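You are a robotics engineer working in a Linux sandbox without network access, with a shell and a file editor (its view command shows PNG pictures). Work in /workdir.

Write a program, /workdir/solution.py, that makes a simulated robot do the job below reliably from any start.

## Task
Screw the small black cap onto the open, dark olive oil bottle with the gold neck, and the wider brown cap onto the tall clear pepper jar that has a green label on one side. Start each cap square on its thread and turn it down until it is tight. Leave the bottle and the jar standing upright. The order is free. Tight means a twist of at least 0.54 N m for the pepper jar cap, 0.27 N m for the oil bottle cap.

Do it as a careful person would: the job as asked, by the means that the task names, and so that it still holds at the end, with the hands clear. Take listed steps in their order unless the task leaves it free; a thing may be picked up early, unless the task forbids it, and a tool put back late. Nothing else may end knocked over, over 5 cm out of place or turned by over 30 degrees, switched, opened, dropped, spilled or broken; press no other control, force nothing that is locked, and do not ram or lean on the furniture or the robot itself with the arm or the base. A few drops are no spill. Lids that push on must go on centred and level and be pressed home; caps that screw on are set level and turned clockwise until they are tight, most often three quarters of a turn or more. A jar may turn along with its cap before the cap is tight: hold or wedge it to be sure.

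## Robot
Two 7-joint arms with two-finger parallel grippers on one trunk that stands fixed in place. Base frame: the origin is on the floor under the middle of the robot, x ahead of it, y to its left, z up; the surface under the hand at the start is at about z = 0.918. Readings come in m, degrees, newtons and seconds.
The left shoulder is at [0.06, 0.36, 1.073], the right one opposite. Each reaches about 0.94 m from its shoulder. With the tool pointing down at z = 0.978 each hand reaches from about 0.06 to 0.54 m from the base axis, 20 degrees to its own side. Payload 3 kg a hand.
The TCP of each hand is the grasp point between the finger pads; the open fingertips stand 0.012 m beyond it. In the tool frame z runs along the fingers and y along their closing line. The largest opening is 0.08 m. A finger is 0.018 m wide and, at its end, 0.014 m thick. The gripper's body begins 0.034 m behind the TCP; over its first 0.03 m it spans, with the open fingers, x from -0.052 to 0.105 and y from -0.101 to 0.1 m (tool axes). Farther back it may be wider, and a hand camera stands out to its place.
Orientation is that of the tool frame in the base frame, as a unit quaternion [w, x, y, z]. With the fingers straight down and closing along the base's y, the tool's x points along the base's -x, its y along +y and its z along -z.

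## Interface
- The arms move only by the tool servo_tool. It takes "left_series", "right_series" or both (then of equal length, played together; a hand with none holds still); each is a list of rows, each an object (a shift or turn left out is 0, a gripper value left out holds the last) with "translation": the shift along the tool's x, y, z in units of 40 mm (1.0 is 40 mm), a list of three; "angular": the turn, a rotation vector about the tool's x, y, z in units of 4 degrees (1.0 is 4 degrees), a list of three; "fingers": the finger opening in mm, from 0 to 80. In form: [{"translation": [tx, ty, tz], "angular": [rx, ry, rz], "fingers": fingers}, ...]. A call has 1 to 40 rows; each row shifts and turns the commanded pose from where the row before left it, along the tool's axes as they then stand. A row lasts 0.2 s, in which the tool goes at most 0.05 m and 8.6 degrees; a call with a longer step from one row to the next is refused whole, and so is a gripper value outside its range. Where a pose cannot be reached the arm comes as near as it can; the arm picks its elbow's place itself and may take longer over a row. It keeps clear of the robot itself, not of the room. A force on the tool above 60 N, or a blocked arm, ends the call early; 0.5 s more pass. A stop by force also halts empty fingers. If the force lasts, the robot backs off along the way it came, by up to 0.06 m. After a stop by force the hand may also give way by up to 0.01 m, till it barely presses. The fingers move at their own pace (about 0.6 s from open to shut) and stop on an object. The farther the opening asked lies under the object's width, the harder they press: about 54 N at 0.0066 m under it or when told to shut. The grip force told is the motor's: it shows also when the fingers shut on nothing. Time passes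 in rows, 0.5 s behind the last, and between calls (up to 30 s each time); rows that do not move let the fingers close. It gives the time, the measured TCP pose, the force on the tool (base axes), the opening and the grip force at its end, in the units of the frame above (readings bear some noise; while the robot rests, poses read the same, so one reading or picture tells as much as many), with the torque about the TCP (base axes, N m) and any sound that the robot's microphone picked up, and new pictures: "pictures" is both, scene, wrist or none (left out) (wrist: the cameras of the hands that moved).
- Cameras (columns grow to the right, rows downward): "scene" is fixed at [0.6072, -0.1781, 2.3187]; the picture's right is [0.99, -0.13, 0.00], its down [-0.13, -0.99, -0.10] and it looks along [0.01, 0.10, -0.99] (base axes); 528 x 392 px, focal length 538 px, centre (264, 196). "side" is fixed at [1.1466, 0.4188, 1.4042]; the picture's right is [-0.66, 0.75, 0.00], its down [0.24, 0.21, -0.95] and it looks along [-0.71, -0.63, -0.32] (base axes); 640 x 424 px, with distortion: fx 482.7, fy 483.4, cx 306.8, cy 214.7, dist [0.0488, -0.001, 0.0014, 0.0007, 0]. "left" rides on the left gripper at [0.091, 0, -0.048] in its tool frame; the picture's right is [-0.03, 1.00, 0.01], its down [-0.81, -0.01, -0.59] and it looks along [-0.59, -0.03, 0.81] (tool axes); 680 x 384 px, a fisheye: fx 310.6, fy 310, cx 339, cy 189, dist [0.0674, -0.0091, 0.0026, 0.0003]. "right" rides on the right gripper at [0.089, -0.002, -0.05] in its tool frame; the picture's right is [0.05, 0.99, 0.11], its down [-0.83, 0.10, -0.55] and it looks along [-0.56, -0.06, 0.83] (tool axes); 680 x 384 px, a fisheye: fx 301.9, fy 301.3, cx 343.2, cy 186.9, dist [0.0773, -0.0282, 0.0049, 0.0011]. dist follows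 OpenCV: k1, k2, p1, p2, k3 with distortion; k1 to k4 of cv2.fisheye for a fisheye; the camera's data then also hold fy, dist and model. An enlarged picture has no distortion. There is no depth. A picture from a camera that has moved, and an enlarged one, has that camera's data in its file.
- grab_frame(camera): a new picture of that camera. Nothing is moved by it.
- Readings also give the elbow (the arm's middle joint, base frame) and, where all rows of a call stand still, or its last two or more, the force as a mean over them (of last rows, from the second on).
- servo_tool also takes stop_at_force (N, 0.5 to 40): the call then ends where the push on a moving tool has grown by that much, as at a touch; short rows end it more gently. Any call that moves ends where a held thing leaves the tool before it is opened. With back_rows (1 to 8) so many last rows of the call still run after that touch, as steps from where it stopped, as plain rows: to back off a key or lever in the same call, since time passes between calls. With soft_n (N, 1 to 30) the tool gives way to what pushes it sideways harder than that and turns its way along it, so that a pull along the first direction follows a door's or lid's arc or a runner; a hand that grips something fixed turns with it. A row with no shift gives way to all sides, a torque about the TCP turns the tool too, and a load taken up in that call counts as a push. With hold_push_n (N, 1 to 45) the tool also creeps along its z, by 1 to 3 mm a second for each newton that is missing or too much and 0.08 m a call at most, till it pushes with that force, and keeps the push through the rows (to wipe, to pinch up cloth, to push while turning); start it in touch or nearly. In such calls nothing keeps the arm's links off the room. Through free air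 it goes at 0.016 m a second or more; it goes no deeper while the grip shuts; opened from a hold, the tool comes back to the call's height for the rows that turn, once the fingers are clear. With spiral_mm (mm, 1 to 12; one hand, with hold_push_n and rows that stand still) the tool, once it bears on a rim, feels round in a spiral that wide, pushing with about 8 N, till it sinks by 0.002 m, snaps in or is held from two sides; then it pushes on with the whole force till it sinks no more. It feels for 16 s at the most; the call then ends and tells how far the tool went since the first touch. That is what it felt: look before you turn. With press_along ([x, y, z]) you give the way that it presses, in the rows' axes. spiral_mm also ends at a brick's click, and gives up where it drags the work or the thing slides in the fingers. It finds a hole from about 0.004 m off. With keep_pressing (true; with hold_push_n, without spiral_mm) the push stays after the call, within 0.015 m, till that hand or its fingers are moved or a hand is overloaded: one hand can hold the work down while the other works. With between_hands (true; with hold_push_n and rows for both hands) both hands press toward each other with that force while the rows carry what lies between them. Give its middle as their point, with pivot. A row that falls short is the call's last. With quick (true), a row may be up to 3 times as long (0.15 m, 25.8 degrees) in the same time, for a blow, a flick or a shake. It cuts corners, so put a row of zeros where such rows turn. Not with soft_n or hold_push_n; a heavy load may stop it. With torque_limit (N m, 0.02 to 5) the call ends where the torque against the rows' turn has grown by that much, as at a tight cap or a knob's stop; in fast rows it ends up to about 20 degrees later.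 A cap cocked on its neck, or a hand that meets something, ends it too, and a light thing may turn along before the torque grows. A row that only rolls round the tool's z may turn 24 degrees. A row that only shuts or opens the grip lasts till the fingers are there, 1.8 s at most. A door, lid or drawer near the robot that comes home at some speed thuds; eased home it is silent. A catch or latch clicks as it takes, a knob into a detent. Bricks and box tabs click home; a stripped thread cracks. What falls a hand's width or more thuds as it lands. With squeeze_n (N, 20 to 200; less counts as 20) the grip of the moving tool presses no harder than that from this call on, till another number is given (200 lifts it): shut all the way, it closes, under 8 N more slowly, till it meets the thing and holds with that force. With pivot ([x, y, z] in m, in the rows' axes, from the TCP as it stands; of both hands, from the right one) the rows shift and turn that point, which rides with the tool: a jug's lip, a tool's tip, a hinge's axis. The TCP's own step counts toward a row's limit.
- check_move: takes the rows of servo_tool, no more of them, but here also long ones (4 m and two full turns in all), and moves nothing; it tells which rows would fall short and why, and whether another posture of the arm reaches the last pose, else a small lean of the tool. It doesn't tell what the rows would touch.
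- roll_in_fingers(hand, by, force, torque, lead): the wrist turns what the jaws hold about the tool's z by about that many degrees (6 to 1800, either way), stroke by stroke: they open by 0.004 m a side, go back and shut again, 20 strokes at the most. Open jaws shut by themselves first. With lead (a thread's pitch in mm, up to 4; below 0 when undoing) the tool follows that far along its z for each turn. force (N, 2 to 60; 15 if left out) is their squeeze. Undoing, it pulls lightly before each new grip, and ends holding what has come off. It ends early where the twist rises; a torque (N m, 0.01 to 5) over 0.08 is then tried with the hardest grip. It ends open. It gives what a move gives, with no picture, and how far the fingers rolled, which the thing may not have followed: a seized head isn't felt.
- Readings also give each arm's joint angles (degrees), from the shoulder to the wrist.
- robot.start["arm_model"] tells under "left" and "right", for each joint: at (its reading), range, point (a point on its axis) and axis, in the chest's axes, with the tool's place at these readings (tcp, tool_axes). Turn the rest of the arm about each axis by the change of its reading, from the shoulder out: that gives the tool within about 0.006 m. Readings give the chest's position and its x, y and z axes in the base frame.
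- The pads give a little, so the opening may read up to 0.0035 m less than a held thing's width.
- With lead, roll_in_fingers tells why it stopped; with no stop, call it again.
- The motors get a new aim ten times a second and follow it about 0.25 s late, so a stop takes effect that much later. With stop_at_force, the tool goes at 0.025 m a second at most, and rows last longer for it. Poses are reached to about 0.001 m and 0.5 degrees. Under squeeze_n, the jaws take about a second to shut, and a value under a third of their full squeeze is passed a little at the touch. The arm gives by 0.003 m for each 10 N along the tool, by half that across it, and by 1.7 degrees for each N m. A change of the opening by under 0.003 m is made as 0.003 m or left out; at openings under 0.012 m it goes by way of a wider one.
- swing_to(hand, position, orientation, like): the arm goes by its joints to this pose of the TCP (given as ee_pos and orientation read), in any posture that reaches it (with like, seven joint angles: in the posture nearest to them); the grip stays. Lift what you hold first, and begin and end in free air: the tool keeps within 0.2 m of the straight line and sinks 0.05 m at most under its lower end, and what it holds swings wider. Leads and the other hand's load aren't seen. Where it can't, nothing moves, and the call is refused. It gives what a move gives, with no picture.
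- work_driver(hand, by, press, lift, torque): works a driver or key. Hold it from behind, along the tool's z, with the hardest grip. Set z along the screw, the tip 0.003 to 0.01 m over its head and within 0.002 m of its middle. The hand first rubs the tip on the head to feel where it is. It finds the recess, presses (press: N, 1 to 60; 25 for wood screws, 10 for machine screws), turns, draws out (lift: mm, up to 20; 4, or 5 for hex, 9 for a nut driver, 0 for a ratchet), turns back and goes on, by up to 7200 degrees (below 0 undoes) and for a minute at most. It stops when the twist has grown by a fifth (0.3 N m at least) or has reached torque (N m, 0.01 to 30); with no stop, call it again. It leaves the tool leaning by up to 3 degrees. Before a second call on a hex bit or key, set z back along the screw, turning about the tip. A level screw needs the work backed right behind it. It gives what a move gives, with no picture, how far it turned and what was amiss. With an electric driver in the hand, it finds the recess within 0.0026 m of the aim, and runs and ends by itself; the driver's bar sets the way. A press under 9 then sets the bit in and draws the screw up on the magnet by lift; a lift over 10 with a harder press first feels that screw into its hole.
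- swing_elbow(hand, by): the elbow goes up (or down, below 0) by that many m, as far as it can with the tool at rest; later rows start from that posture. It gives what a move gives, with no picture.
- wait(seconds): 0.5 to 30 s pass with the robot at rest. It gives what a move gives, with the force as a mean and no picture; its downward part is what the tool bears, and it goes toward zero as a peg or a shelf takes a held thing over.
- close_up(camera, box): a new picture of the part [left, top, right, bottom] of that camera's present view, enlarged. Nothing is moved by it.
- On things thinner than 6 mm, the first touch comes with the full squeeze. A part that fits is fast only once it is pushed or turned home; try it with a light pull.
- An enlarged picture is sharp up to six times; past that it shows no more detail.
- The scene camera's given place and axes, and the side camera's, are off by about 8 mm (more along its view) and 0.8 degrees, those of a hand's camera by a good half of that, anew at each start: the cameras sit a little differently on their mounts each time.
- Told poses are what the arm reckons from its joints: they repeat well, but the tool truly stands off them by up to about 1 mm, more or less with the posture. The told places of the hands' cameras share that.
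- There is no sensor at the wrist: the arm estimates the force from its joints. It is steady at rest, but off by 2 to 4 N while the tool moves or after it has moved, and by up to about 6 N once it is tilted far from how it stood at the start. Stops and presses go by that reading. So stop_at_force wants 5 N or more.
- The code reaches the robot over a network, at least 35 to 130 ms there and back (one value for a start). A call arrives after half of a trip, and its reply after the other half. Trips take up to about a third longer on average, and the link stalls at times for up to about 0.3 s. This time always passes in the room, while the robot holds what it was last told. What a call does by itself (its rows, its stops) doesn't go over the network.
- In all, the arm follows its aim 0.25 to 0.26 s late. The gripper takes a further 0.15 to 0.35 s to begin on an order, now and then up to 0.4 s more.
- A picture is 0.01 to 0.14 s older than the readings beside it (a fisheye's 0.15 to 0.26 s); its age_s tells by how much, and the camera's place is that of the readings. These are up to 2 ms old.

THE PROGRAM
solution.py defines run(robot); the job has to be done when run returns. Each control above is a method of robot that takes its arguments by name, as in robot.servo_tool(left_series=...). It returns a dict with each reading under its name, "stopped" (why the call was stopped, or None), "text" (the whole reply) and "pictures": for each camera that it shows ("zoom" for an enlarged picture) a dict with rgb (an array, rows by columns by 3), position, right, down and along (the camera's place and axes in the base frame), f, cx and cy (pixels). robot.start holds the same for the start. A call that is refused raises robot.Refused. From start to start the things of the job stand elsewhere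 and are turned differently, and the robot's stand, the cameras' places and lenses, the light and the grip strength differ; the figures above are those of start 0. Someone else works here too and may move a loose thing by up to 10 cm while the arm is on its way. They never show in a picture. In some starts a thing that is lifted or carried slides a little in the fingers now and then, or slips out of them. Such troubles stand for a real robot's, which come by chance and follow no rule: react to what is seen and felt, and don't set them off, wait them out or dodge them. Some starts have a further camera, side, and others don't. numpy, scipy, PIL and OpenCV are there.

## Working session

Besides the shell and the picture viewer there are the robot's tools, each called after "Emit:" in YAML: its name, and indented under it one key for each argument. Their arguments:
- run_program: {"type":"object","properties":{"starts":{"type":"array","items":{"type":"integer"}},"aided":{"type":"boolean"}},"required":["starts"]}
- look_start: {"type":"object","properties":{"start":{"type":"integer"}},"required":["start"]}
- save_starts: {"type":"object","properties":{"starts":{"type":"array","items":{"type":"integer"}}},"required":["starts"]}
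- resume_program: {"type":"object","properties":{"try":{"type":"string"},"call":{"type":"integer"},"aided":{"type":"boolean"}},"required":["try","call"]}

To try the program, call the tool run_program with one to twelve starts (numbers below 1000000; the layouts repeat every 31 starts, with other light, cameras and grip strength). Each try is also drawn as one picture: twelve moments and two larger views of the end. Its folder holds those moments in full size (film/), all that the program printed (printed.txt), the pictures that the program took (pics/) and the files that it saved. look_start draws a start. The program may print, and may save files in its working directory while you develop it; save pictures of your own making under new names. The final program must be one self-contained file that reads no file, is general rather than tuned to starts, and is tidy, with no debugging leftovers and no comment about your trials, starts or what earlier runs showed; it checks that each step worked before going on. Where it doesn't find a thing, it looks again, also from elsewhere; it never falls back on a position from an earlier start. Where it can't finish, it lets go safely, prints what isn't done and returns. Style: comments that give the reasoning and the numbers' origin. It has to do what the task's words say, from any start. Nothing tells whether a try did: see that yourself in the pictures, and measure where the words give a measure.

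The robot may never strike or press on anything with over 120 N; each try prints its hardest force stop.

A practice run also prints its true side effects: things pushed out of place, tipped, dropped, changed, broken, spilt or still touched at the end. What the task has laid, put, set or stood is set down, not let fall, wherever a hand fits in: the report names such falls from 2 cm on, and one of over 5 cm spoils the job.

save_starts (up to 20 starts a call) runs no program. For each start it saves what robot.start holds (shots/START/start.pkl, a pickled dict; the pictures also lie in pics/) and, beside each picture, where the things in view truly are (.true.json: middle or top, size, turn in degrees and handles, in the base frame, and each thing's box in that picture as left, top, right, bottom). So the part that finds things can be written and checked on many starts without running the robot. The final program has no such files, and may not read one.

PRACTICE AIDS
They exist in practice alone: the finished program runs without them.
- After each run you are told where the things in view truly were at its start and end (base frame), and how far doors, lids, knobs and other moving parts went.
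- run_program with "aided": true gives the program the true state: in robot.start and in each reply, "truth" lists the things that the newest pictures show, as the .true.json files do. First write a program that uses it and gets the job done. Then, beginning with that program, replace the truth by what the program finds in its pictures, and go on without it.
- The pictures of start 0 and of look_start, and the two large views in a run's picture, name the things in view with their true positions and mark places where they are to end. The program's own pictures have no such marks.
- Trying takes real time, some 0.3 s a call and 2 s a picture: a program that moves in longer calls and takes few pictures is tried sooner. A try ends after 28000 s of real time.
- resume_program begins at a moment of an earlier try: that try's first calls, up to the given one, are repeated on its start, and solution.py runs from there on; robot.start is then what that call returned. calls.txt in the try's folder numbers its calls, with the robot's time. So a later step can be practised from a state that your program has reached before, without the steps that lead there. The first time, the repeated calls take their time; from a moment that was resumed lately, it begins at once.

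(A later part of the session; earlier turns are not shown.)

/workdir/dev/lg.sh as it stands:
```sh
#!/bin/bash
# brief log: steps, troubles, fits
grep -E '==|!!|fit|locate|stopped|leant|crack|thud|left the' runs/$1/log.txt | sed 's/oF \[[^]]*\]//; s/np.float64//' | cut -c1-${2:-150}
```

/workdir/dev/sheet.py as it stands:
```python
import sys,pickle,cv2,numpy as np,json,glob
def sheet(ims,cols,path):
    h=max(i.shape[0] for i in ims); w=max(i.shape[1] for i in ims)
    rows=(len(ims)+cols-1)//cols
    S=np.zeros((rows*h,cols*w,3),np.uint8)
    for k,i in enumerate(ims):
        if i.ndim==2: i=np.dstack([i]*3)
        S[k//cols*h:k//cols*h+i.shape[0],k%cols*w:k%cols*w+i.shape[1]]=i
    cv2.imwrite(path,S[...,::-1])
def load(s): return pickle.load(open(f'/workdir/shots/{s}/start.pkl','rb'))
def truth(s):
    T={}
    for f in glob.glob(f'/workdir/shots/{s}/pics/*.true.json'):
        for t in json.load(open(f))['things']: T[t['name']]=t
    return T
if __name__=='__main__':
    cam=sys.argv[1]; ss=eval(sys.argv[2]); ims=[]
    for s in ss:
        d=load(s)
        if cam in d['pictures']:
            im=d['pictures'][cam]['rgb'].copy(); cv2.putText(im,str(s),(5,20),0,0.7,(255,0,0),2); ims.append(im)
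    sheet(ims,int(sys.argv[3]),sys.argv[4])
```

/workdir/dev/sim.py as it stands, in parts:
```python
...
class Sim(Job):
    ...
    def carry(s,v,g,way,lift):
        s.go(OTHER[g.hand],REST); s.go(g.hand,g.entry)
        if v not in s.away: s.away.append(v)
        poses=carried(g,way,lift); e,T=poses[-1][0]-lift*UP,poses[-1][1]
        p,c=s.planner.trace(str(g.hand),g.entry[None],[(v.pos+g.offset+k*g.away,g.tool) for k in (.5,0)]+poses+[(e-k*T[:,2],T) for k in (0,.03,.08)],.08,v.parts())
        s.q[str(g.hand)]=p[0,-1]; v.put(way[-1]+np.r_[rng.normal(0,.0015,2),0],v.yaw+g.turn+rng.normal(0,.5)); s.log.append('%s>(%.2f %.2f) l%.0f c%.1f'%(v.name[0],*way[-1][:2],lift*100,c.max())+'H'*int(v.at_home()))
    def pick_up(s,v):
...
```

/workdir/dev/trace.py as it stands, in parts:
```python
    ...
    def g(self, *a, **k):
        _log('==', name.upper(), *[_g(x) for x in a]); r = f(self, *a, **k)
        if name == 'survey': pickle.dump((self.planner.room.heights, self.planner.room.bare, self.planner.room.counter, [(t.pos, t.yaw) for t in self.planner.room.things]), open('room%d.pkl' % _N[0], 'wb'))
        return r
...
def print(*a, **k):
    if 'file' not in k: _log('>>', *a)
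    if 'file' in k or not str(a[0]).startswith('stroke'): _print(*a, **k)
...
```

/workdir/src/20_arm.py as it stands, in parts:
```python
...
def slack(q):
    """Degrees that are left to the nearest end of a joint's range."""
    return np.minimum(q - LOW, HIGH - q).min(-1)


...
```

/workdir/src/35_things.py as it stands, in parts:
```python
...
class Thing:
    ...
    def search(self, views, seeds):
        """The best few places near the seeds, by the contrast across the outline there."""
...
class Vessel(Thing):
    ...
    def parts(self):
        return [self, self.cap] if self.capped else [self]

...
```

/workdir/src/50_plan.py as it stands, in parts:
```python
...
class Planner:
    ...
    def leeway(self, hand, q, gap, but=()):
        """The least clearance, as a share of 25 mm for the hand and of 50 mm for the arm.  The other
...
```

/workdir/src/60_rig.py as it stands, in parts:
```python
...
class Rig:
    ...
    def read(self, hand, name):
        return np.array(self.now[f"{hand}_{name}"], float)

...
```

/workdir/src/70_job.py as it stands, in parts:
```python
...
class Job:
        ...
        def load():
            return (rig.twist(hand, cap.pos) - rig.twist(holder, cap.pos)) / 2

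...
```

```bash
cd /workdir && export OMP_NUM_THREADS=1 OPENBLAS_NUM_THREADS=1 && python - <<'E'
s=open('dev/sim.py').read()
if 'why' not in s:
    s=s.replace("        s.q[str(g.hand)]=p[0,-1];","        if c.max()==np.inf: print('why: n',p.shape[1],'first',np.isinf(c[0]).argmax(),'leeway',s.planner.leeway(str(g.hand),p[0],.08,v.parts()).round(2),'slack',slack(p[0]).round(),'jump',abs(np.diff(p[0],axis=0)).max(1).round())\n        s.q[str(g.hand)]=p[0,-1];")
    open('dev/sim.py','w').write(s)
E
(python dev/sim.py '[2]' '031_start20.0' > out/s1.txt 2>&1 & python dev/sim.py '[6]' '032_start7.0' > out/s2.txt 2>&1; wait); cat out/s1.txt out/s2.txt
```

```text
why: n 19 first 15 leeway [2.09 2.65 2.28 2.15 2.25 2.62 1.82 1.22 1.23 1.17 1.13 1.26 1.14 1.12 1.04 0.95 0.54 0.88 1.68] slack [40. 40. 40. 39. 38. 32. 31. 32. 32. 38. 42. 45. 48. 55. 65. 62. 60. 63. 63.] jump [ 5.  3.  7.  7.  6.  3.  3.  2.  5.  6.  5.  7.  9. 13. 22.  9.  6. 10.]
031_start20.0 2 brown cap@(0.69 0.11) 100s  capo 0.7; tighto 1.1; p>(0.45 0.18) l5 c2.9; capp 1.1; tightp 2.3; p>(0.55 -0.11) l3 cinfH
why: n 15 first 3 leeway [2.34 2.3  2.54 2.23 1.88 1.72 1.85 2.03 2.16 1.9  1.72 1.68 1.61 1.7  2.11] slack [32. 23. 34. 30. 27. 28. 31. 33. 36. 39. 37. 26. 29. 38. 39.] jump [17. 11. 23. 26. 17. 10.  8.  8.  9. 11. 11.  3. 10. 13.]
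why: n 29 first 13 leeway [3.04 2.48 2.57 3.07 3.22 3.09 2.77 2.53 2.36 2.28 2.25 2.24 2.12 2.06 2.1  2.25 2.48 2.75 3.06 3.3  3.61 3.97 4.08 4.07 3.94 3.9  3.63 3.72 4.03] slack [42. 38. 36. 42. 45. 45. 45. 46. 48. 50. 53. 57. 49. 41. 40. 38. 38. 38. 37. 36. 35. 34. 34. 37. 40. 43. 42. 39. 36.] jump [ 5.  3.  7.  6.  7.  6.  6.  6.  5.  5.  7. 14. 33. 10.  9.  9.  9. 11. 11.  9.  8.  6.  4.  4.  3.  7.  5.  8.]
032_start7.0 6 pepper jar@(0.57 0.67) 112s  o>(0.68 0.25) l3 c0.0; capo 0.6; tighto 2.5; o>(0.94 0.23) l3 cinfH; p>(0.79 -0.02) l3 c0.0; capp 2.5; tightp 4.2; p>(0.57 0.67) l3 cinfH
```

```bash
cd /workdir && export OMP_NUM_THREADS=1 OPENBLAS_NUM_THREADS=1 && grep -h "== CARRY" runs/025*/log.txt runs/03[012]*/log.txt | awk '{print $NF}' | cut -c1-5 | sort | uniq -c; grep "== CARRY" runs/025*/log.txt runs/03[012]*/log.txt | grep -v " 0.027$" | cut -c6-140; cat dev/t33.py; python dev/t33.py 030_start22 0 && cp out/a.png out/b.png && python dev/t33.py 030_start25 0 && python -c "
import cv2,numpy as np
a,b=cv2.imread('out/b.png'),cv2.imread('out/a.png'); cv2.imwrite('out/a.png',np.vstack([a,b])); print(a.shape)"
```

```text
     71 0.027
      3 0.052
      7 0.077
      8 0.152
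025_start10/log.txt: 672 == CARRY oil bottle [l y-45 p15 f1 h0.135 c8.3 ] [0.72   0.19   0.9095] 0.152
025_start4/log.txt: 651 == CARRY pepper jar [l y-41 p15 f-1 h0.130 c3.8 ] [0.74   0.04   0.9232] 0.077
025_start4/log.txt: 933 == CARRY pepper jar [l y17 p45 f1 h0.192 c1.1 ] [0.7284 0.3746 0.9231] 0.077
025_start7/log.txt: 488 == CARRY pepper jar [l y-82 p60 f1 h0.187 c0.3 ] [ 0.61   -0.15    0.9123] 0.152
025_start7/log.txt: 884 == CARRY pepper jar [l y-50 p60 f1 h0.192 c0.3 ] [0.6431 0.5766 0.9123] 0.152
025_start7/log.txt: 980 == CARRY pepper jar [l y-52 p60 f1 h0.192 c0.3 ] [0.6431 0.5766 0.9123] 0.152
030_start16/log.txt: 437 == CARRY pepper jar [l y-144 p30 f1 h0.130 c2.7 ] [0.39   0.22   0.9076] 0.052
030_start18/log.txt: 149 == CARRY pepper jar [l y-10 p60 f1 h0.187 c0.2 ] [ 0.76   -0.07    0.9162] 0.077
030_start18/log.txt: 264 == CARRY pepper jar [l y-10 p45 f1 h0.187 c0.5 ] [0.45   0.48   0.9162] 0.052
030_start20/log.txt: 424 == CARRY pepper jar [r y-57 p45 f-1 h0.187 c4.4 ] [0.46   0.23   0.9216] 0.077
030_start22/log.txt: 422 == CARRY oil bottle [l y-30 p60 f1 h0.234 c0.2 ] [0.68   0.16   0.9091] 0.152
030_start22/log.txt: 757 == CARRY oil bottle [l y3 p60 f1 h0.240 c0.2 ] [0.6776 0.3882 0.9092] 0.152
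030_start25/log.txt: 403 == CARRY pepper jar [l y4 p30 f1 h0.187 c1.0 ] [0.7    0.04   0.9048] 0.152
030_start25/log.txt: 714 == CARRY pepper jar [l y4 p45 f1 h0.192 c0.4 ] [0.6537 0.4169 0.9048] 0.152
031_start19/log.txt: 420 == CARRY pepper jar [l y-129 p45 f-1 h0.187 c0.6 ] [0.45   0.29   0.9095] 0.077
031_start20/log.txt: 484 == CARRY pepper jar [r y-57 p45 f-1 h0.187 c3.6 ] [0.45   0.19   0.9215] 0.052
032_start7/log.txt: 683 == CARRY pepper jar [l y8 p30 f-1 h0.187 c0.5 ] [ 0.62   -0.16    0.9109] 0.077
032_start7/log.txt: 956 == CARRY pepper jar [l y36 p30 f-1 h0.192 c0.5 ] [0.6433 0.5815 0.9109] 0.077
exec(open('/workdir/dev/lib.py').read())
def draw(P,T,k=5):
    r=P.room; im=cv2.applyColorMap(np.uint8(np.clip(r.heights/.35,0,1)*255),cv2.COLORMAP_TURBO); im[r.heights==0]=40; im[(r.heights==0)&(r.bare>0)]=130
    im=cv2.resize(im[15:125,30:175],None,fx=k,fy=k,interpolation=cv2.INTER_NEAREST)
    for t in T: cv2.circle(im,(int((t.pos[1]*100+70.5)*k),int((t.pos[0]*100-14.5)*k)),int(t.radius*100*k),(255,255,255),1)
    return im
if __name__=='__main__':
    ims=[draw(*room_of(sys.argv[1],k)) for k in map(int,sys.argv[2:])]
    sc=cv2.imread(sorted(glob.glob(f'runs/{sys.argv[1]}/pics/*scene*.png')+glob.glob(f'shots/{sys.argv[1].split("start")[1]}/pics/*scene*.png'))[0])
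    cv2.imwrite('out/a.png',np.hstack(ims+[cv2.resize(sc,(740,550))]))
(550, 1465, 3)
```

View /workdir/out/a.png

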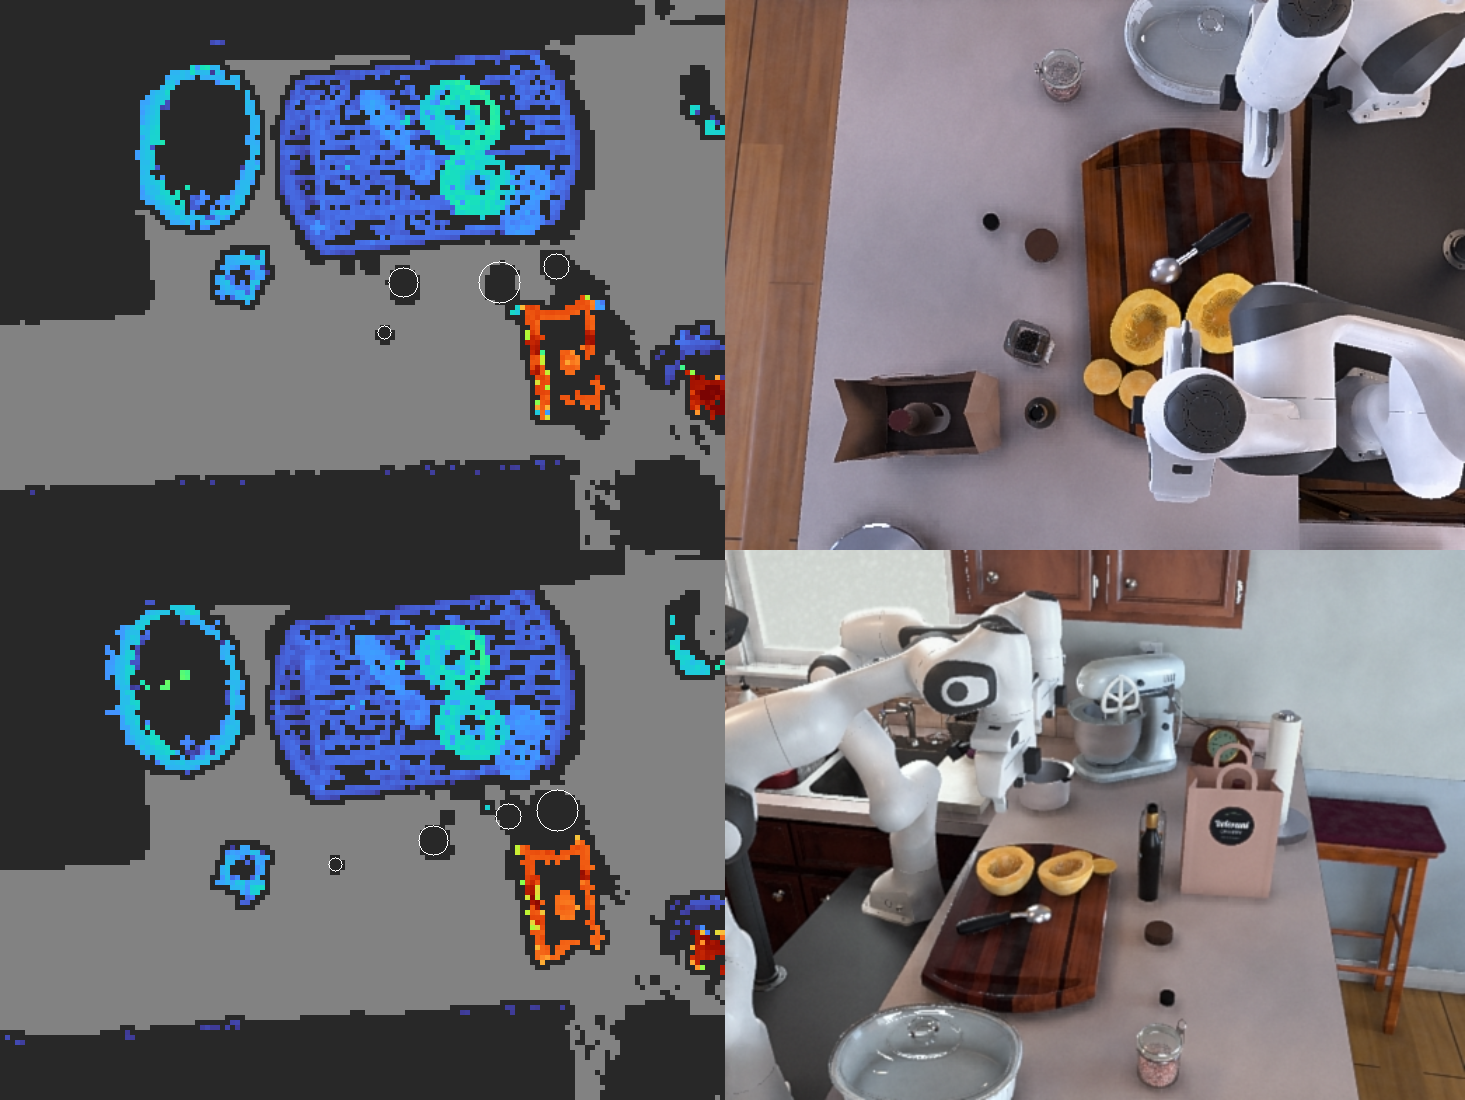

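```bash
cd /workdir && for f in $(grep -l "left the tool" runs/0[23]*/log.txt); do awk -v f=$(basename $(dirname $f)) '/== (CARRY|SEAT|TAKE)/{s=$3" "$4" "$5} /#[0-9]+ .*left the tool/{match($0,/\[[^]]*\]/); print f, s, $4, substr($0,RSTART,RLENGTH)}' $f; done; dev/lg.sh 025_start7 140 | tail -12
```

```text
023_start2 TAKE pepper jar servo [ 0.6032 -0.0955  1.1386]
023_start2 TAKE brown cap servo [0.7092 0.0218 1.0036]
023_start2 TAKE black cap servo [0.6599 0.1041 1.0036]
023_start33 TAKE pepper jar servo [ 0.5987 -0.0804  1.1396]
023_start33 TAKE black cap servo [0.6603 0.1145 1.0028]
023_start64 TAKE pepper jar servo [ 0.604  -0.0948  1.1376]
024_start9 TAKE black cap servo [ 0.4878 -0.0441  1.1615]
025_start5 TAKE black cap servo [0.7138 0.0824 1.0005]
025_start5 TAKE black cap servo [0.7139 0.0852 0.9688]
025_start5 SEAT pepper jar swing [ 0.6567 -0.0217  1.1325]
025_start7 TAKE pepper jar servo [ 0.607  -0.1497  1.1604]
030_start16 TAKE brown cap servo [0.6232 0.0818 1.001 ]
030_start16 TAKE brown cap servo [0.6226 0.0533 0.9685]
030_start20 TAKE pepper jar servo [ 0.5454 -0.1215  1.1442]
031_start21 TAKE pepper jar servo [0.756  0.1989 1.1296]
031_start21 TAKE pepper jar servo [0.7524 0.1974 1.1305]
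031_start21 SEAT pepper jar swing [0.7036 0.1601 1.119 ]
031_start21 TAKE pepper jar servo [0.7188 0.1463 1.1352]
031_start21 TAKE pepper jar servo [0.7202 0.2032 1.1353]
031_start23 TAKE pepper jar servo [ 0.6137 -0.0433  1.1343]
031_start23 TAKE pepper jar servo [0.6176 0.0034 1.1337]
 980 == TAKE pepper jar [l y-52 p60 f1 h0.192 c0.3 ] 0.08
1005 fit pepper jar 1 [ 0.6075 -0.153   0.9118] moved [-0.1 -1.2  0.3] yaw 308.5 share 0.71 ERR [ 0.5  0.  -0.2] yaw 0.5 tilt 0
1008 fit pepper jar 1 [ 0.606  -0.1507  0.9137] moved [-1.5  2.3  1.9] yaw 308.4 share 0.69 ERR [-1.   2.3  1.7] yaw 0.4 tilt 0
1071 fit pepper jar 1 [0.6392 0.5744 0.911 ] moved [-3.9 -2.2 -1.3] yaw 278.6 share 0.80 ERR [ 0.2  1.4 -1. ] yaw 0.6 tilt 0
1071 == PUT_BACK oil bottle
1071 == CARRY oil bottle [l y-2 p30 f-1 h0.240 c0.4 ] [0.9442 0.229  0.9123] 0.027
1071 == TAKE oil bottle [l y-2 p30 f-1 h0.240 c0.4 ] 0.08
1079 fit oil bottle 1 [0.6833 0.2497 0.9123] moved [-0.2 -2.1  0.7] yaw -1.6 share 0.86 ERR [ 0.3 -0.3  0.3] yaw -147.6 tilt 0
1082 fit oil bottle 1 [0.6829 0.2499 0.9127] moved [-0.4  0.3  0.5] yaw -1.6 share 0.83 ERR [-0.1 -0.1  0.7] yaw -147.6 tilt 0
1101   #300 t665 servo l 16 {'stop_at_force': 6} [0.9447 0.228  1.152 ] yaw -90.0 F [2.0, -1.3, -2.3] Tz 0.0  oTz -0.07 gap 0.03 54.8   stop
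1106 fit oil bottle 1 [0.9445 0.2286 0.9114] moved [ 0.3 -0.4 -0.9] yaw 0.0 share 0.88 ERR [-0.5 -0.4 -0.6] yaw -148.0 tilt 0
1106 == WITHDRAW
```

```bash
cd /workdir && python - <<'E'
import glob,re
n=0
for f in sorted(glob.glob('runs/02[5-9]*/log.txt')+glob.glob('runs/03*/log.txt')):
    for l in open(f):
        m=re.search(r'fit risen (\w+ \w+) .*moved \[([^]]*)\] share (\S+)',l)
        if m:
            n+=1; v=[float(x) for x in m[2].split()]
            if max(map(abs,v))>2.2 or float(m[3])<.45 or ('tilt' in l and int(l.split('tilt')[1])>2): print(f.split('/')[1],l.strip()[:150])
print(n)
E
cat dev/pecks.py | head -30; python dev/pecks.py 031; python dev/pecks.py 032
```

```text
025_start3 708 fit risen brown cap [0.469  0.0991 1.129 ] moved [ 1.  -2.4  0. ] share 0.73 ERR [-0.   0.1  0. ] yaw 68.0 tilt 0
025_start7 634 fit risen brown cap [ 0.5993 -0.1462  1.1705] moved [ 0.1 -2.9  0.6] share 0.49 ERR [ 1.3 -3.2  0.5] yaw -31.0 tilt 0
025_start7 640 fit risen brown cap [ 0.6065 -0.1477  1.1343] moved [-0.3  3.  -0.5] share 0.31 ERR [ 1.5 -0.7  0.3] yaw -31.0 tilt 0
025_start9 368 fit risen oil bottle [0.3895 0.2612 0.9139] moved [0. 0. 0.] share 0.00 ERR [-0.5  0.2 -1.1] yaw -111.8 tilt 0
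025_start9 402 fit risen oil bottle [0.3895 0.2612 0.9139] moved [0. 0. 0.] share 0.00 ERR [-0.5 -0.8 -1.1] yaw -111.8 tilt 0
025_start9 414 fit risen oil bottle [0.3907 0.2624 0.914 ] moved [1.2 1.1 0. ] share 0.00 ERR [-0.3  0.4 -1. ] yaw -111.8 tilt 0
025_start9 426 fit risen oil bottle [0.3895 0.2612 0.9139] moved [0. 0. 0.] share 0.00 ERR [-1.5 -0.8 -1.1] yaw -111.8 tilt 0
031_start19 535 fit risen brown cap [0.454  0.289  1.1684] moved [-4.2 -1.2 -0. ] share 0.77 ERR [-0.  -0.   0.4] yaw 38.0 tilt 1
031_start20 591 fit risen brown cap [0.4496 0.1902 1.178 ] moved [ 0.1  0.3 -5.5] share 0.71 ERR [-0.4  0.2  1. ] yaw 105.0 tilt 1
032_start10 608 fit risen brown cap [0.6351 0.1953 1.1654] moved [-0.3  1.1 -0.4] share 0.44 ERR [-0.9  1.3  0.4] yaw 133.0 tilt 0
032_start28 552 fit risen brown cap [ 0.6613 -0.089   1.1614] moved [-0.5  1.4 -2.7] share 0.67 ERR [0.3 2.  2.4] yaw 178.0 tilt 2
183
# every touch at seating: where the cap truly was against the vessel afterwards
import sys,glob,pickle,re,numpy as np
NAMES = {'oil bottle': ('olive oil bottle','oil bottle cap'), 'pepper jar': ('pepper jar','pepper jar cap')}
for run in sorted(r.split('/')[-2] for a in sys.argv[1:] for r in glob.glob(f'/workdir/runs/{a}*/fits.pkl')):
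    F=pickle.load(open(f'/workdir/runs/{run}/fits.pkl','rb')); txt=run; last=0
    for f in F:
        if f['name'] in NAMES and f['gap']<.07 and all(n in f['truth'] for n in NAMES[f['name']]):
            v,c=(f['truth'][n] for n in NAMES[f['name']]); air=c['foot_top_z'][0]-v['foot_top_z'][1]
            if -.005<air<.04:
                a=np.array(v['centre'][:2])-f['view']['picture']['position'][:2]; a/=np.linalg.norm(a); d=(np.array(c['centre'])-v['centre'])[:2]*1000
                txt+=(' | '+f['name'][:3] if air>.018 else '')+' (%.1f %.1f%s)'%(d@a,d@[-a[1],a[0]],' t%d'%c['tilt'] if c['tilt'] else '')
    print(txt)
031_start14 | oil (0.0 0.0) (0.9 0.5) | pep (0.3 1.0)
031_start17 | oil (0.0 -1.4) | pep (0.0 0.0)
031_start19 | oil (0.4 -1.4) | pep (-1.0 0.2)
031_start20 | oil (0.0 0.0) | pep (0.0 0.0 t1)
031_start21 | oil (0.6 0.8 t1) | pep (2.2 -0.2 t1)
031_start23 | oil (0.5 -0.9 t1) (0.9 0.5) | pep (-1.0 -1.0)
031_start24 | oil (0.3 -2.2) | pep (-0.2 1.0)
031_start26 | oil (0.7 -0.7) (1.4 -0.0) | pep (0.0 0.0 t1)
032_start10 | oil (-0.3 -1.0) (-0.3 -1.0) | pep (1.4 -0.0)
032_start27 | oil (0.0 0.0) | pep (-1.0 0.3)
032_start28 | oil (0.5 -0.9 t1) (1.7 1.1 t1) | pep (0.7 -1.2 t2)
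032_start29 | oil (0.0 0.0) | pep (-0.3 0.9)
032_start30 | oil (0.3 -0.9) | pep (0.0 0.0)
032_start4 | oil (0.0 0.0) | pep (-0.9 -0.5)
032_start7 | oil (0.0 0.0) | pep (-1.4 -0.1 t1)
032_start8 | oil (0.0 0.0) | pep (-0.7 0.7)
```

```bash
cd /workdir && grep -h "stroke:" runs/025*/log.txt runs/03*/log.txt | python -c "
import sys,numpy as np
R=[l.split() for l in sys.stdin]; A=np.array([(float(r[4]),float(r[6]),r[8]=='True',r[10]=='True') for r in R])
e=A[A[:,0]<245]; print(len(A),len(e),'early twist',e[:,1].mean().round(2),e[:,1].std().round(2),np.sort(e[:,1])[[0,1,-3,-2,-1]],'stops',e[:,2].sum())
s=A[A[:,3]==1]; print(len(s),np.sort(s[:,1]),np.sort(s[:,0])[[0,1,2,-3,-2,-1]])"; sed -n '/== TIGHTEN pepper/,$p' runs/032_start28/log.txt | sed 's/oF \[[^]]*\]//' | cut -c1-175 | tail -32
```

```text
345 207 early twist 0.0 0.06 [-0.18 -0.16  0.14  0.17  0.19] stops 2.0
70 [-0.02  0.03  0.47  0.51  0.52  0.53  0.54  0.55  0.57  0.58  0.58  0.58
  0.59  0.6   0.6   0.63  0.64  0.66  0.66  0.66  0.67  0.67  0.69  0.71
  0.71  0.72  0.74  0.74  0.75  0.75  0.76  0.77  0.77  0.77  0.78  0.78
  0.79  0.81  0.83  0.85  0.85  0.89  0.9   0.9   0.9   0.92  0.93  0.94
  0.94  0.94  0.95  0.95  0.96  0.96  0.96  0.98  0.98  0.99  1.    1.03
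  1.05  1.07  1.08  1.09  1.1   1.15  1.16  1.21  1.22  1.28] [216. 244. 269. 279. 280. 282.]
 681   #201 t394 servo r 13 {'torque_limit': 0.64} [ 0.6655 -0.1038  1.0996] yaw -85.0 F [1.8, -2.0, 1.7] Tz 0.03  oTz 0.08 gap 0.0616 33.9    
 683   #202 t395 servo r 1  [ 0.6653 -0.1035  1.1   ] yaw -85.0 F [0.7, -0.8, 1.6] Tz 0.01  oTz 0.15 gap 0.0796 0.0    
 683 >> stroke: total 240 twist 0.03 stopped False snug False
 686   #203 t396 servo r 6  [ 0.6654 -0.1043  1.1004] yaw -44.7 F [-0.5, -0.8, 1.3] Tz -0.02  oTz 0.14 gap 0.0796 0.1    
 689   #204 t398 servo r 1  [ 0.6653 -0.1041  1.1002] yaw -44.7 F [-0.8, -0.8, 1.4] Tz -0.04  oTz 0.2 gap 0.0609 34.9    
 700   #205 t404 servo r 27 {'torque_limit': 0.64} [ 0.6643 -0.1036  1.0997] yaw -76.5 F [-0.7, -0.4, 0.4] Tz 0.06  oTz 0.14 gap 0.0609 33.8   stopped in row 24 (right hand): 
 702   #206 t405 servo r 1  [ 0.6644 -0.1036  1.0998] yaw -76.5 F [0.0, -0.6, 0.3] Tz 0.01  oTz 0.17 gap 0.08 0.1    
 702 >> stroke: total 271 twist 0.05 stopped True snug False
 704   #207 t406 servo r 4  [ 0.6658 -0.1033  1.1   ] yaw -44.9 F [-0.2, -0.2, 1.1] Tz 0.0  oTz 0.18 gap 0.08 0.0    
 707   #208 t408 servo r 1  [ 0.6656 -0.1032  1.1   ] yaw -44.9 F [-1.9, 1.3, 0.8] Tz -0.01  oTz 0.13 gap 0.0611 34.1    
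 708   #209 t409 servo r 1  [ 0.6647 -0.1032  1.1   ] yaw -45.4 F [-2.4, 0.4, 1.4] Tz 0.12  oTz -0.07 gap 0.0611 34.1    
 710   #210 t410 servo r 1  [ 0.6645 -0.1029  1.1   ] yaw -45.7 F [-2.9, 1.0, 1.6] Tz 0.33  oTz -0.38 gap 0.0611 34.3    
 711   #211 t410 servo r 1  [ 0.6642 -0.1029  1.1001] yaw -46.2 F [-4.7, 0.3, 2.3] Tz 0.48  oTz -0.46 gap 0.0612 34.3    
 713   #212 t411 servo r 1  [ 0.6641 -0.1027  1.0997] yaw -46.3 F [-3.1, 1.2, 0.7] Tz 0.5  oTz -0.59 gap 0.0612 34.1    
 715   #213 t412 servo r 1  [ 0.6641 -0.1027  1.0998] yaw -46.6 F [-5.0, 1.3, 0.7] Tz 0.74  oTz -0.77 gap 0.0612 34.1    
 718   #214 t414 servo r 1  [ 0.6641 -0.1027  1.0998] yaw -46.5 F [-0.2, -0.8, 0.6] Tz -0.03  oTz -0.14 gap 0.08 0.0    
 718 >> stroke: total 273 twist 0.74 stopped False snug True
 719   #215 t415 servo r 1  [ 0.6641 -0.1027  1.0997] yaw -46.5 F [-0.2, -0.7, 0.6] Tz -0.03  oTz -0.13 gap 0.08 0.0    
 723   #216 t417 servo r 8  [ 0.6721 -0.0978  1.1792] yaw -48.4 F [-1.0, 0.1, 0.4] Tz -0.05  oTz -0.11 gap 0.08 0.1    
 725   #217 t419 servo l 1  [ 0.6733 -0.0903  1.0114] yaw -34.6 F [2.2, 2.4, -0.4] Tz -0.11  oTz -0.04 gap 0.08 0.1    
 726   #218 t421 servo l 8  [ 0.7146 -0.0312  1.0456] yaw -34.6 F [1.9, 1.0, -1.2] Tz -0.01  oTz -0.03 gap 0.08 0.0    
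 729 fit pepper jar 1 [ 0.6627 -0.1032  0.9068] moved [-3.2  0.   0.1] yaw 324.0 share 0.80 ERR [-0.3 -0.2 -0.2] yaw -0.0 tilt 0
 729 >> The brown cap is tight on the pepper jar: 0.74 N m after 273 degrees.
 729 == WITHDRAW
 731   #221 t425 swing r 0  [ 0.6135 -0.2097  1.2961] yaw -121.3 F [-0.5, 0.2, 1.3] Tz -0.15  oTz 0.09 gap 0.08 0.0 dq 2   
 733   #222 t427 swing r 0  [ 0.5075 -0.3243  1.3864] yaw 164.4 F [-0.4, 0.7, 0.1] Tz 0.02  oTz -0.04 gap 0.08 0.1 dq 0   
 735   #223 t429 swing r 0  [ 0.3634 -0.4139  1.4308] yaw 89.7 F [0.9, 0.0, 1.0] Tz -0.01  oTz 0.07 gap 0.08 0.0 dq 1   
 737   #224 t431 swing l 0  [0.6842 0.0335 1.1605] yaw -19.3 F [1.4, -0.4, -1.9] Tz -0.13  oTz -0.09 gap 0.08 0.0 dq 1   
 738   #225 t433 swing l 0  [0.6343 0.1517 1.2707] yaw 14.7 F [0.8, 0.0, -0.4] Tz 0.26  oTz 0.0 gap 0.08 0.1 dq 4   
 740   #226 t435 swing l 0  [0.5287 0.2926 1.3747] yaw 52.7 F [0.2, 0.6, 0.7] Tz -0.05  oTz 0.0 gap 0.08 0.1 dq 0   
 741   #227 t436 swing l 0  [0.3634 0.4131 1.4313] yaw 90.2 F [-0.9, -0.1, 0.3] Tz -0.16  oTz -0.06 gap 0.08 0.2 dq 0   
 741 >> calls 227 real 741
```

Emit:
save_starts:
  starts: [900001,812345,700123,654321,523456,400400,333333,250001,123456,77777]

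```text
shots/900001: start.pkl, pics/000_scene.true.json, pics/000_right.true.json, pics/000_left.true.json, pics/000_side.true.json
shots/812345: start.pkl, pics/000_scene.true.json, pics/000_right.true.json, pics/000_left.true.json, pics/000_side.true.json
shots/700123: start.pkl, pics/000_scene.true.json, pics/000_right.true.json, pics/000_left.true.json, pics/000_side.true.json
shots/654321: start.pkl, pics/000_scene.true.json, pics/000_right.true.json, pics/000_left.true.json, pics/000_side.true.json
shots/523456: start.pkl, pics/000_scene.true.json, pics/000_right.true.json, pics/000_left.true.json, pics/000_side.true.json
shots/400400: start.pkl, pics/000_scene.true.json, pics/000_right.true.json, pics/000_left.true.json, pics/000_side.true.json
shots/333333: start.pkl, pics/000_scene.true.json, pics/000_right.true.json, pics/000_left.true.json, pics/000_side.true.json
shots/250001: start.pkl, pics/000_scene.true.json, pics/000_right.true.json, pics/000_left.true.json, pics/000_side.true.json
shots/123456: start.pkl, pics/000_scene.true.json, pics/000_right.true.json, pics/000_left.true.json, pics/000_side.true.json
shots/77777: start.pkl, pics/000_scene.true.json, pics/000_right.true.json, pics/000_left.true.json, pics/000_side.true.json
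```

```bash
cd /workdir && python - <<'E'
import sys,os; sys.path.insert(0,'dev')
from sheet import *
import collections
C=collections.defaultdict(collections.Counter)
for s in sorted(map(int,os.listdir('shots'))):
    T=truth(s)
    for n in ('olive oil bottle','pepper jar','oil bottle cap','pepper jar cap'):
        if n in T: t=T[n]; C[n,s>1000][(tuple(t['size']),t.get('tilt'))]+=1
for k in C: print(k,dict(C[k]))
E
```

```text
('olive oil bottle', False) {((0.052, 0.052, 0.243), 0): 40}
('pepper jar', False) {((0.064, 0.072, 0.197), 0): 40}
('oil bottle cap', False) {((0.031, 0.03, 0.019), 0): 9}
('pepper jar cap', False) {((0.062, 0.061, 0.024), 0): 2}
('olive oil bottle', True) {((0.052, 0.052, 0.243), 0): 10}
('pepper jar', True) {((0.064, 0.072, 0.197), 0): 10}
('oil bottle cap', True) {((0.031, 0.03, 0.019), 0): 2}
```

```bash
cd /workdir && export OMP_NUM_THREADS=1 OPENBLAS_NUM_THREADS=1 && python - <<'E'
exec(open('/workdir/dev/lib.py').read())
import re
tot=bad=0
for d in sorted(glob.glob('runs/03[012]_*')):
    f=sorted(glob.glob(d+'/room*.pkl'),key=lambda f:int(f.split('room')[1][:-4]))[0]; H,B,c,_=pickle.load(open(f,'rb'))
    Hs=ndimage.binary_fill_holes(ndimage.binary_dilation(H>0,iterations=2))
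    L=open(d+'/log.txt').read().split('\n'); txt=''
    for i,l in enumerate(L):
        if '== SEAT' in l:
            P=[L[i-1]]; k=i+1
            while ' swing ' in L[k]: P.append(L[k]); k+=1
            try: P=np.array([[float(x) for x in re.search(r'\[([^]]*)\]',p)[1].split()] for p in P])
            except Exception: continue
            if len(P)<2: continue
            Q=np.vstack([np.linspace(a,b,10) for a,b in zip(P,P[1:])]); o=Hs[np.round(Q[:,0]*100).astype(int),np.round(Q[:,1]*100+100).astype(int)]
            tot+=len(o); bad+=o.sum(); txt+=' legs %d zmax %.2f over %.0f%%;'%(len(P)-1,P[:,2].max()-c,o.mean()*100)
    print(d[5:],txt)
print(bad/tot)
E
```

```text
030_start11  legs 2 zmax 0.33 over 0%; legs 3 zmax 0.34 over 0%;
030_start14  legs 2 zmax 0.33 over 0%;
030_start16  legs 5 zmax 0.49 over 8%; legs 3 zmax 0.27 over 0%;
030_start18  legs 4 zmax 0.27 over 8%; legs 3 zmax 0.32 over 47%;
030_start20  legs 2 zmax 0.33 over 0%; legs 3 zmax 0.28 over 17%;
030_start22  legs 2 zmax 0.28 over 0%; legs 5 zmax 0.45 over 0%;
030_start25  legs 2 zmax 0.33 over 0%; legs 2 zmax 0.28 over 0%;
030_start3  legs 3 zmax 0.33 over 0%; legs 3 zmax 0.28 over 0%;
031_start14  legs 2 zmax 0.33 over 0%; legs 3 zmax 0.27 over 0%;
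031_start17  legs 3 zmax 0.32 over 0%; legs 3 zmax 0.27 over 0%;
031_start19  legs 4 zmax 0.33 over 0%; legs 8 zmax 0.49 over 0%;
031_start20  legs 2 zmax 0.33 over 0%; legs 6 zmax 0.28 over 0%;
031_start21  legs 3 zmax 0.32 over 0%; legs 1 zmax 0.20 over 0%; legs 3 zmax 0.28 over 0%;
031_start23  legs 2 zmax 0.33 over 0%; legs 3 zmax 0.27 over 0%;
031_start24  legs 2 zmax 0.33 over 0%; legs 4 zmax 0.27 over 0%;
031_start26  legs 5 zmax 0.33 over 0%; legs 3 zmax 0.27 over 0%;
032_start10  legs 2 zmax 0.33 over 0%; legs 4 zmax 0.30 over 0%;
032_start27  legs 4 zmax 0.44 over 0%; legs 6 zmax 0.37 over 0%;
032_start28  legs 2 zmax 0.33 over 0%; legs 3 zmax 0.29 over 43%;
032_start29  legs 6 zmax 0.33 over 12%; legs 4 zmax 0.28 over 0%;
032_start30  legs 1 zmax 0.33 over 0%; legs 3 zmax 0.30 over 0%;
032_start4  legs 5 zmax 0.32 over 0%; legs 2 zmax 0.27 over 0%;
032_start7  legs 2 zmax 0.33 over 0%; legs 2 zmax 0.27 over 0%;
032_start8  legs 1 zmax 0.33 over 0%; legs 2 zmax 0.27 over 0%;
0.030666666666666665
```

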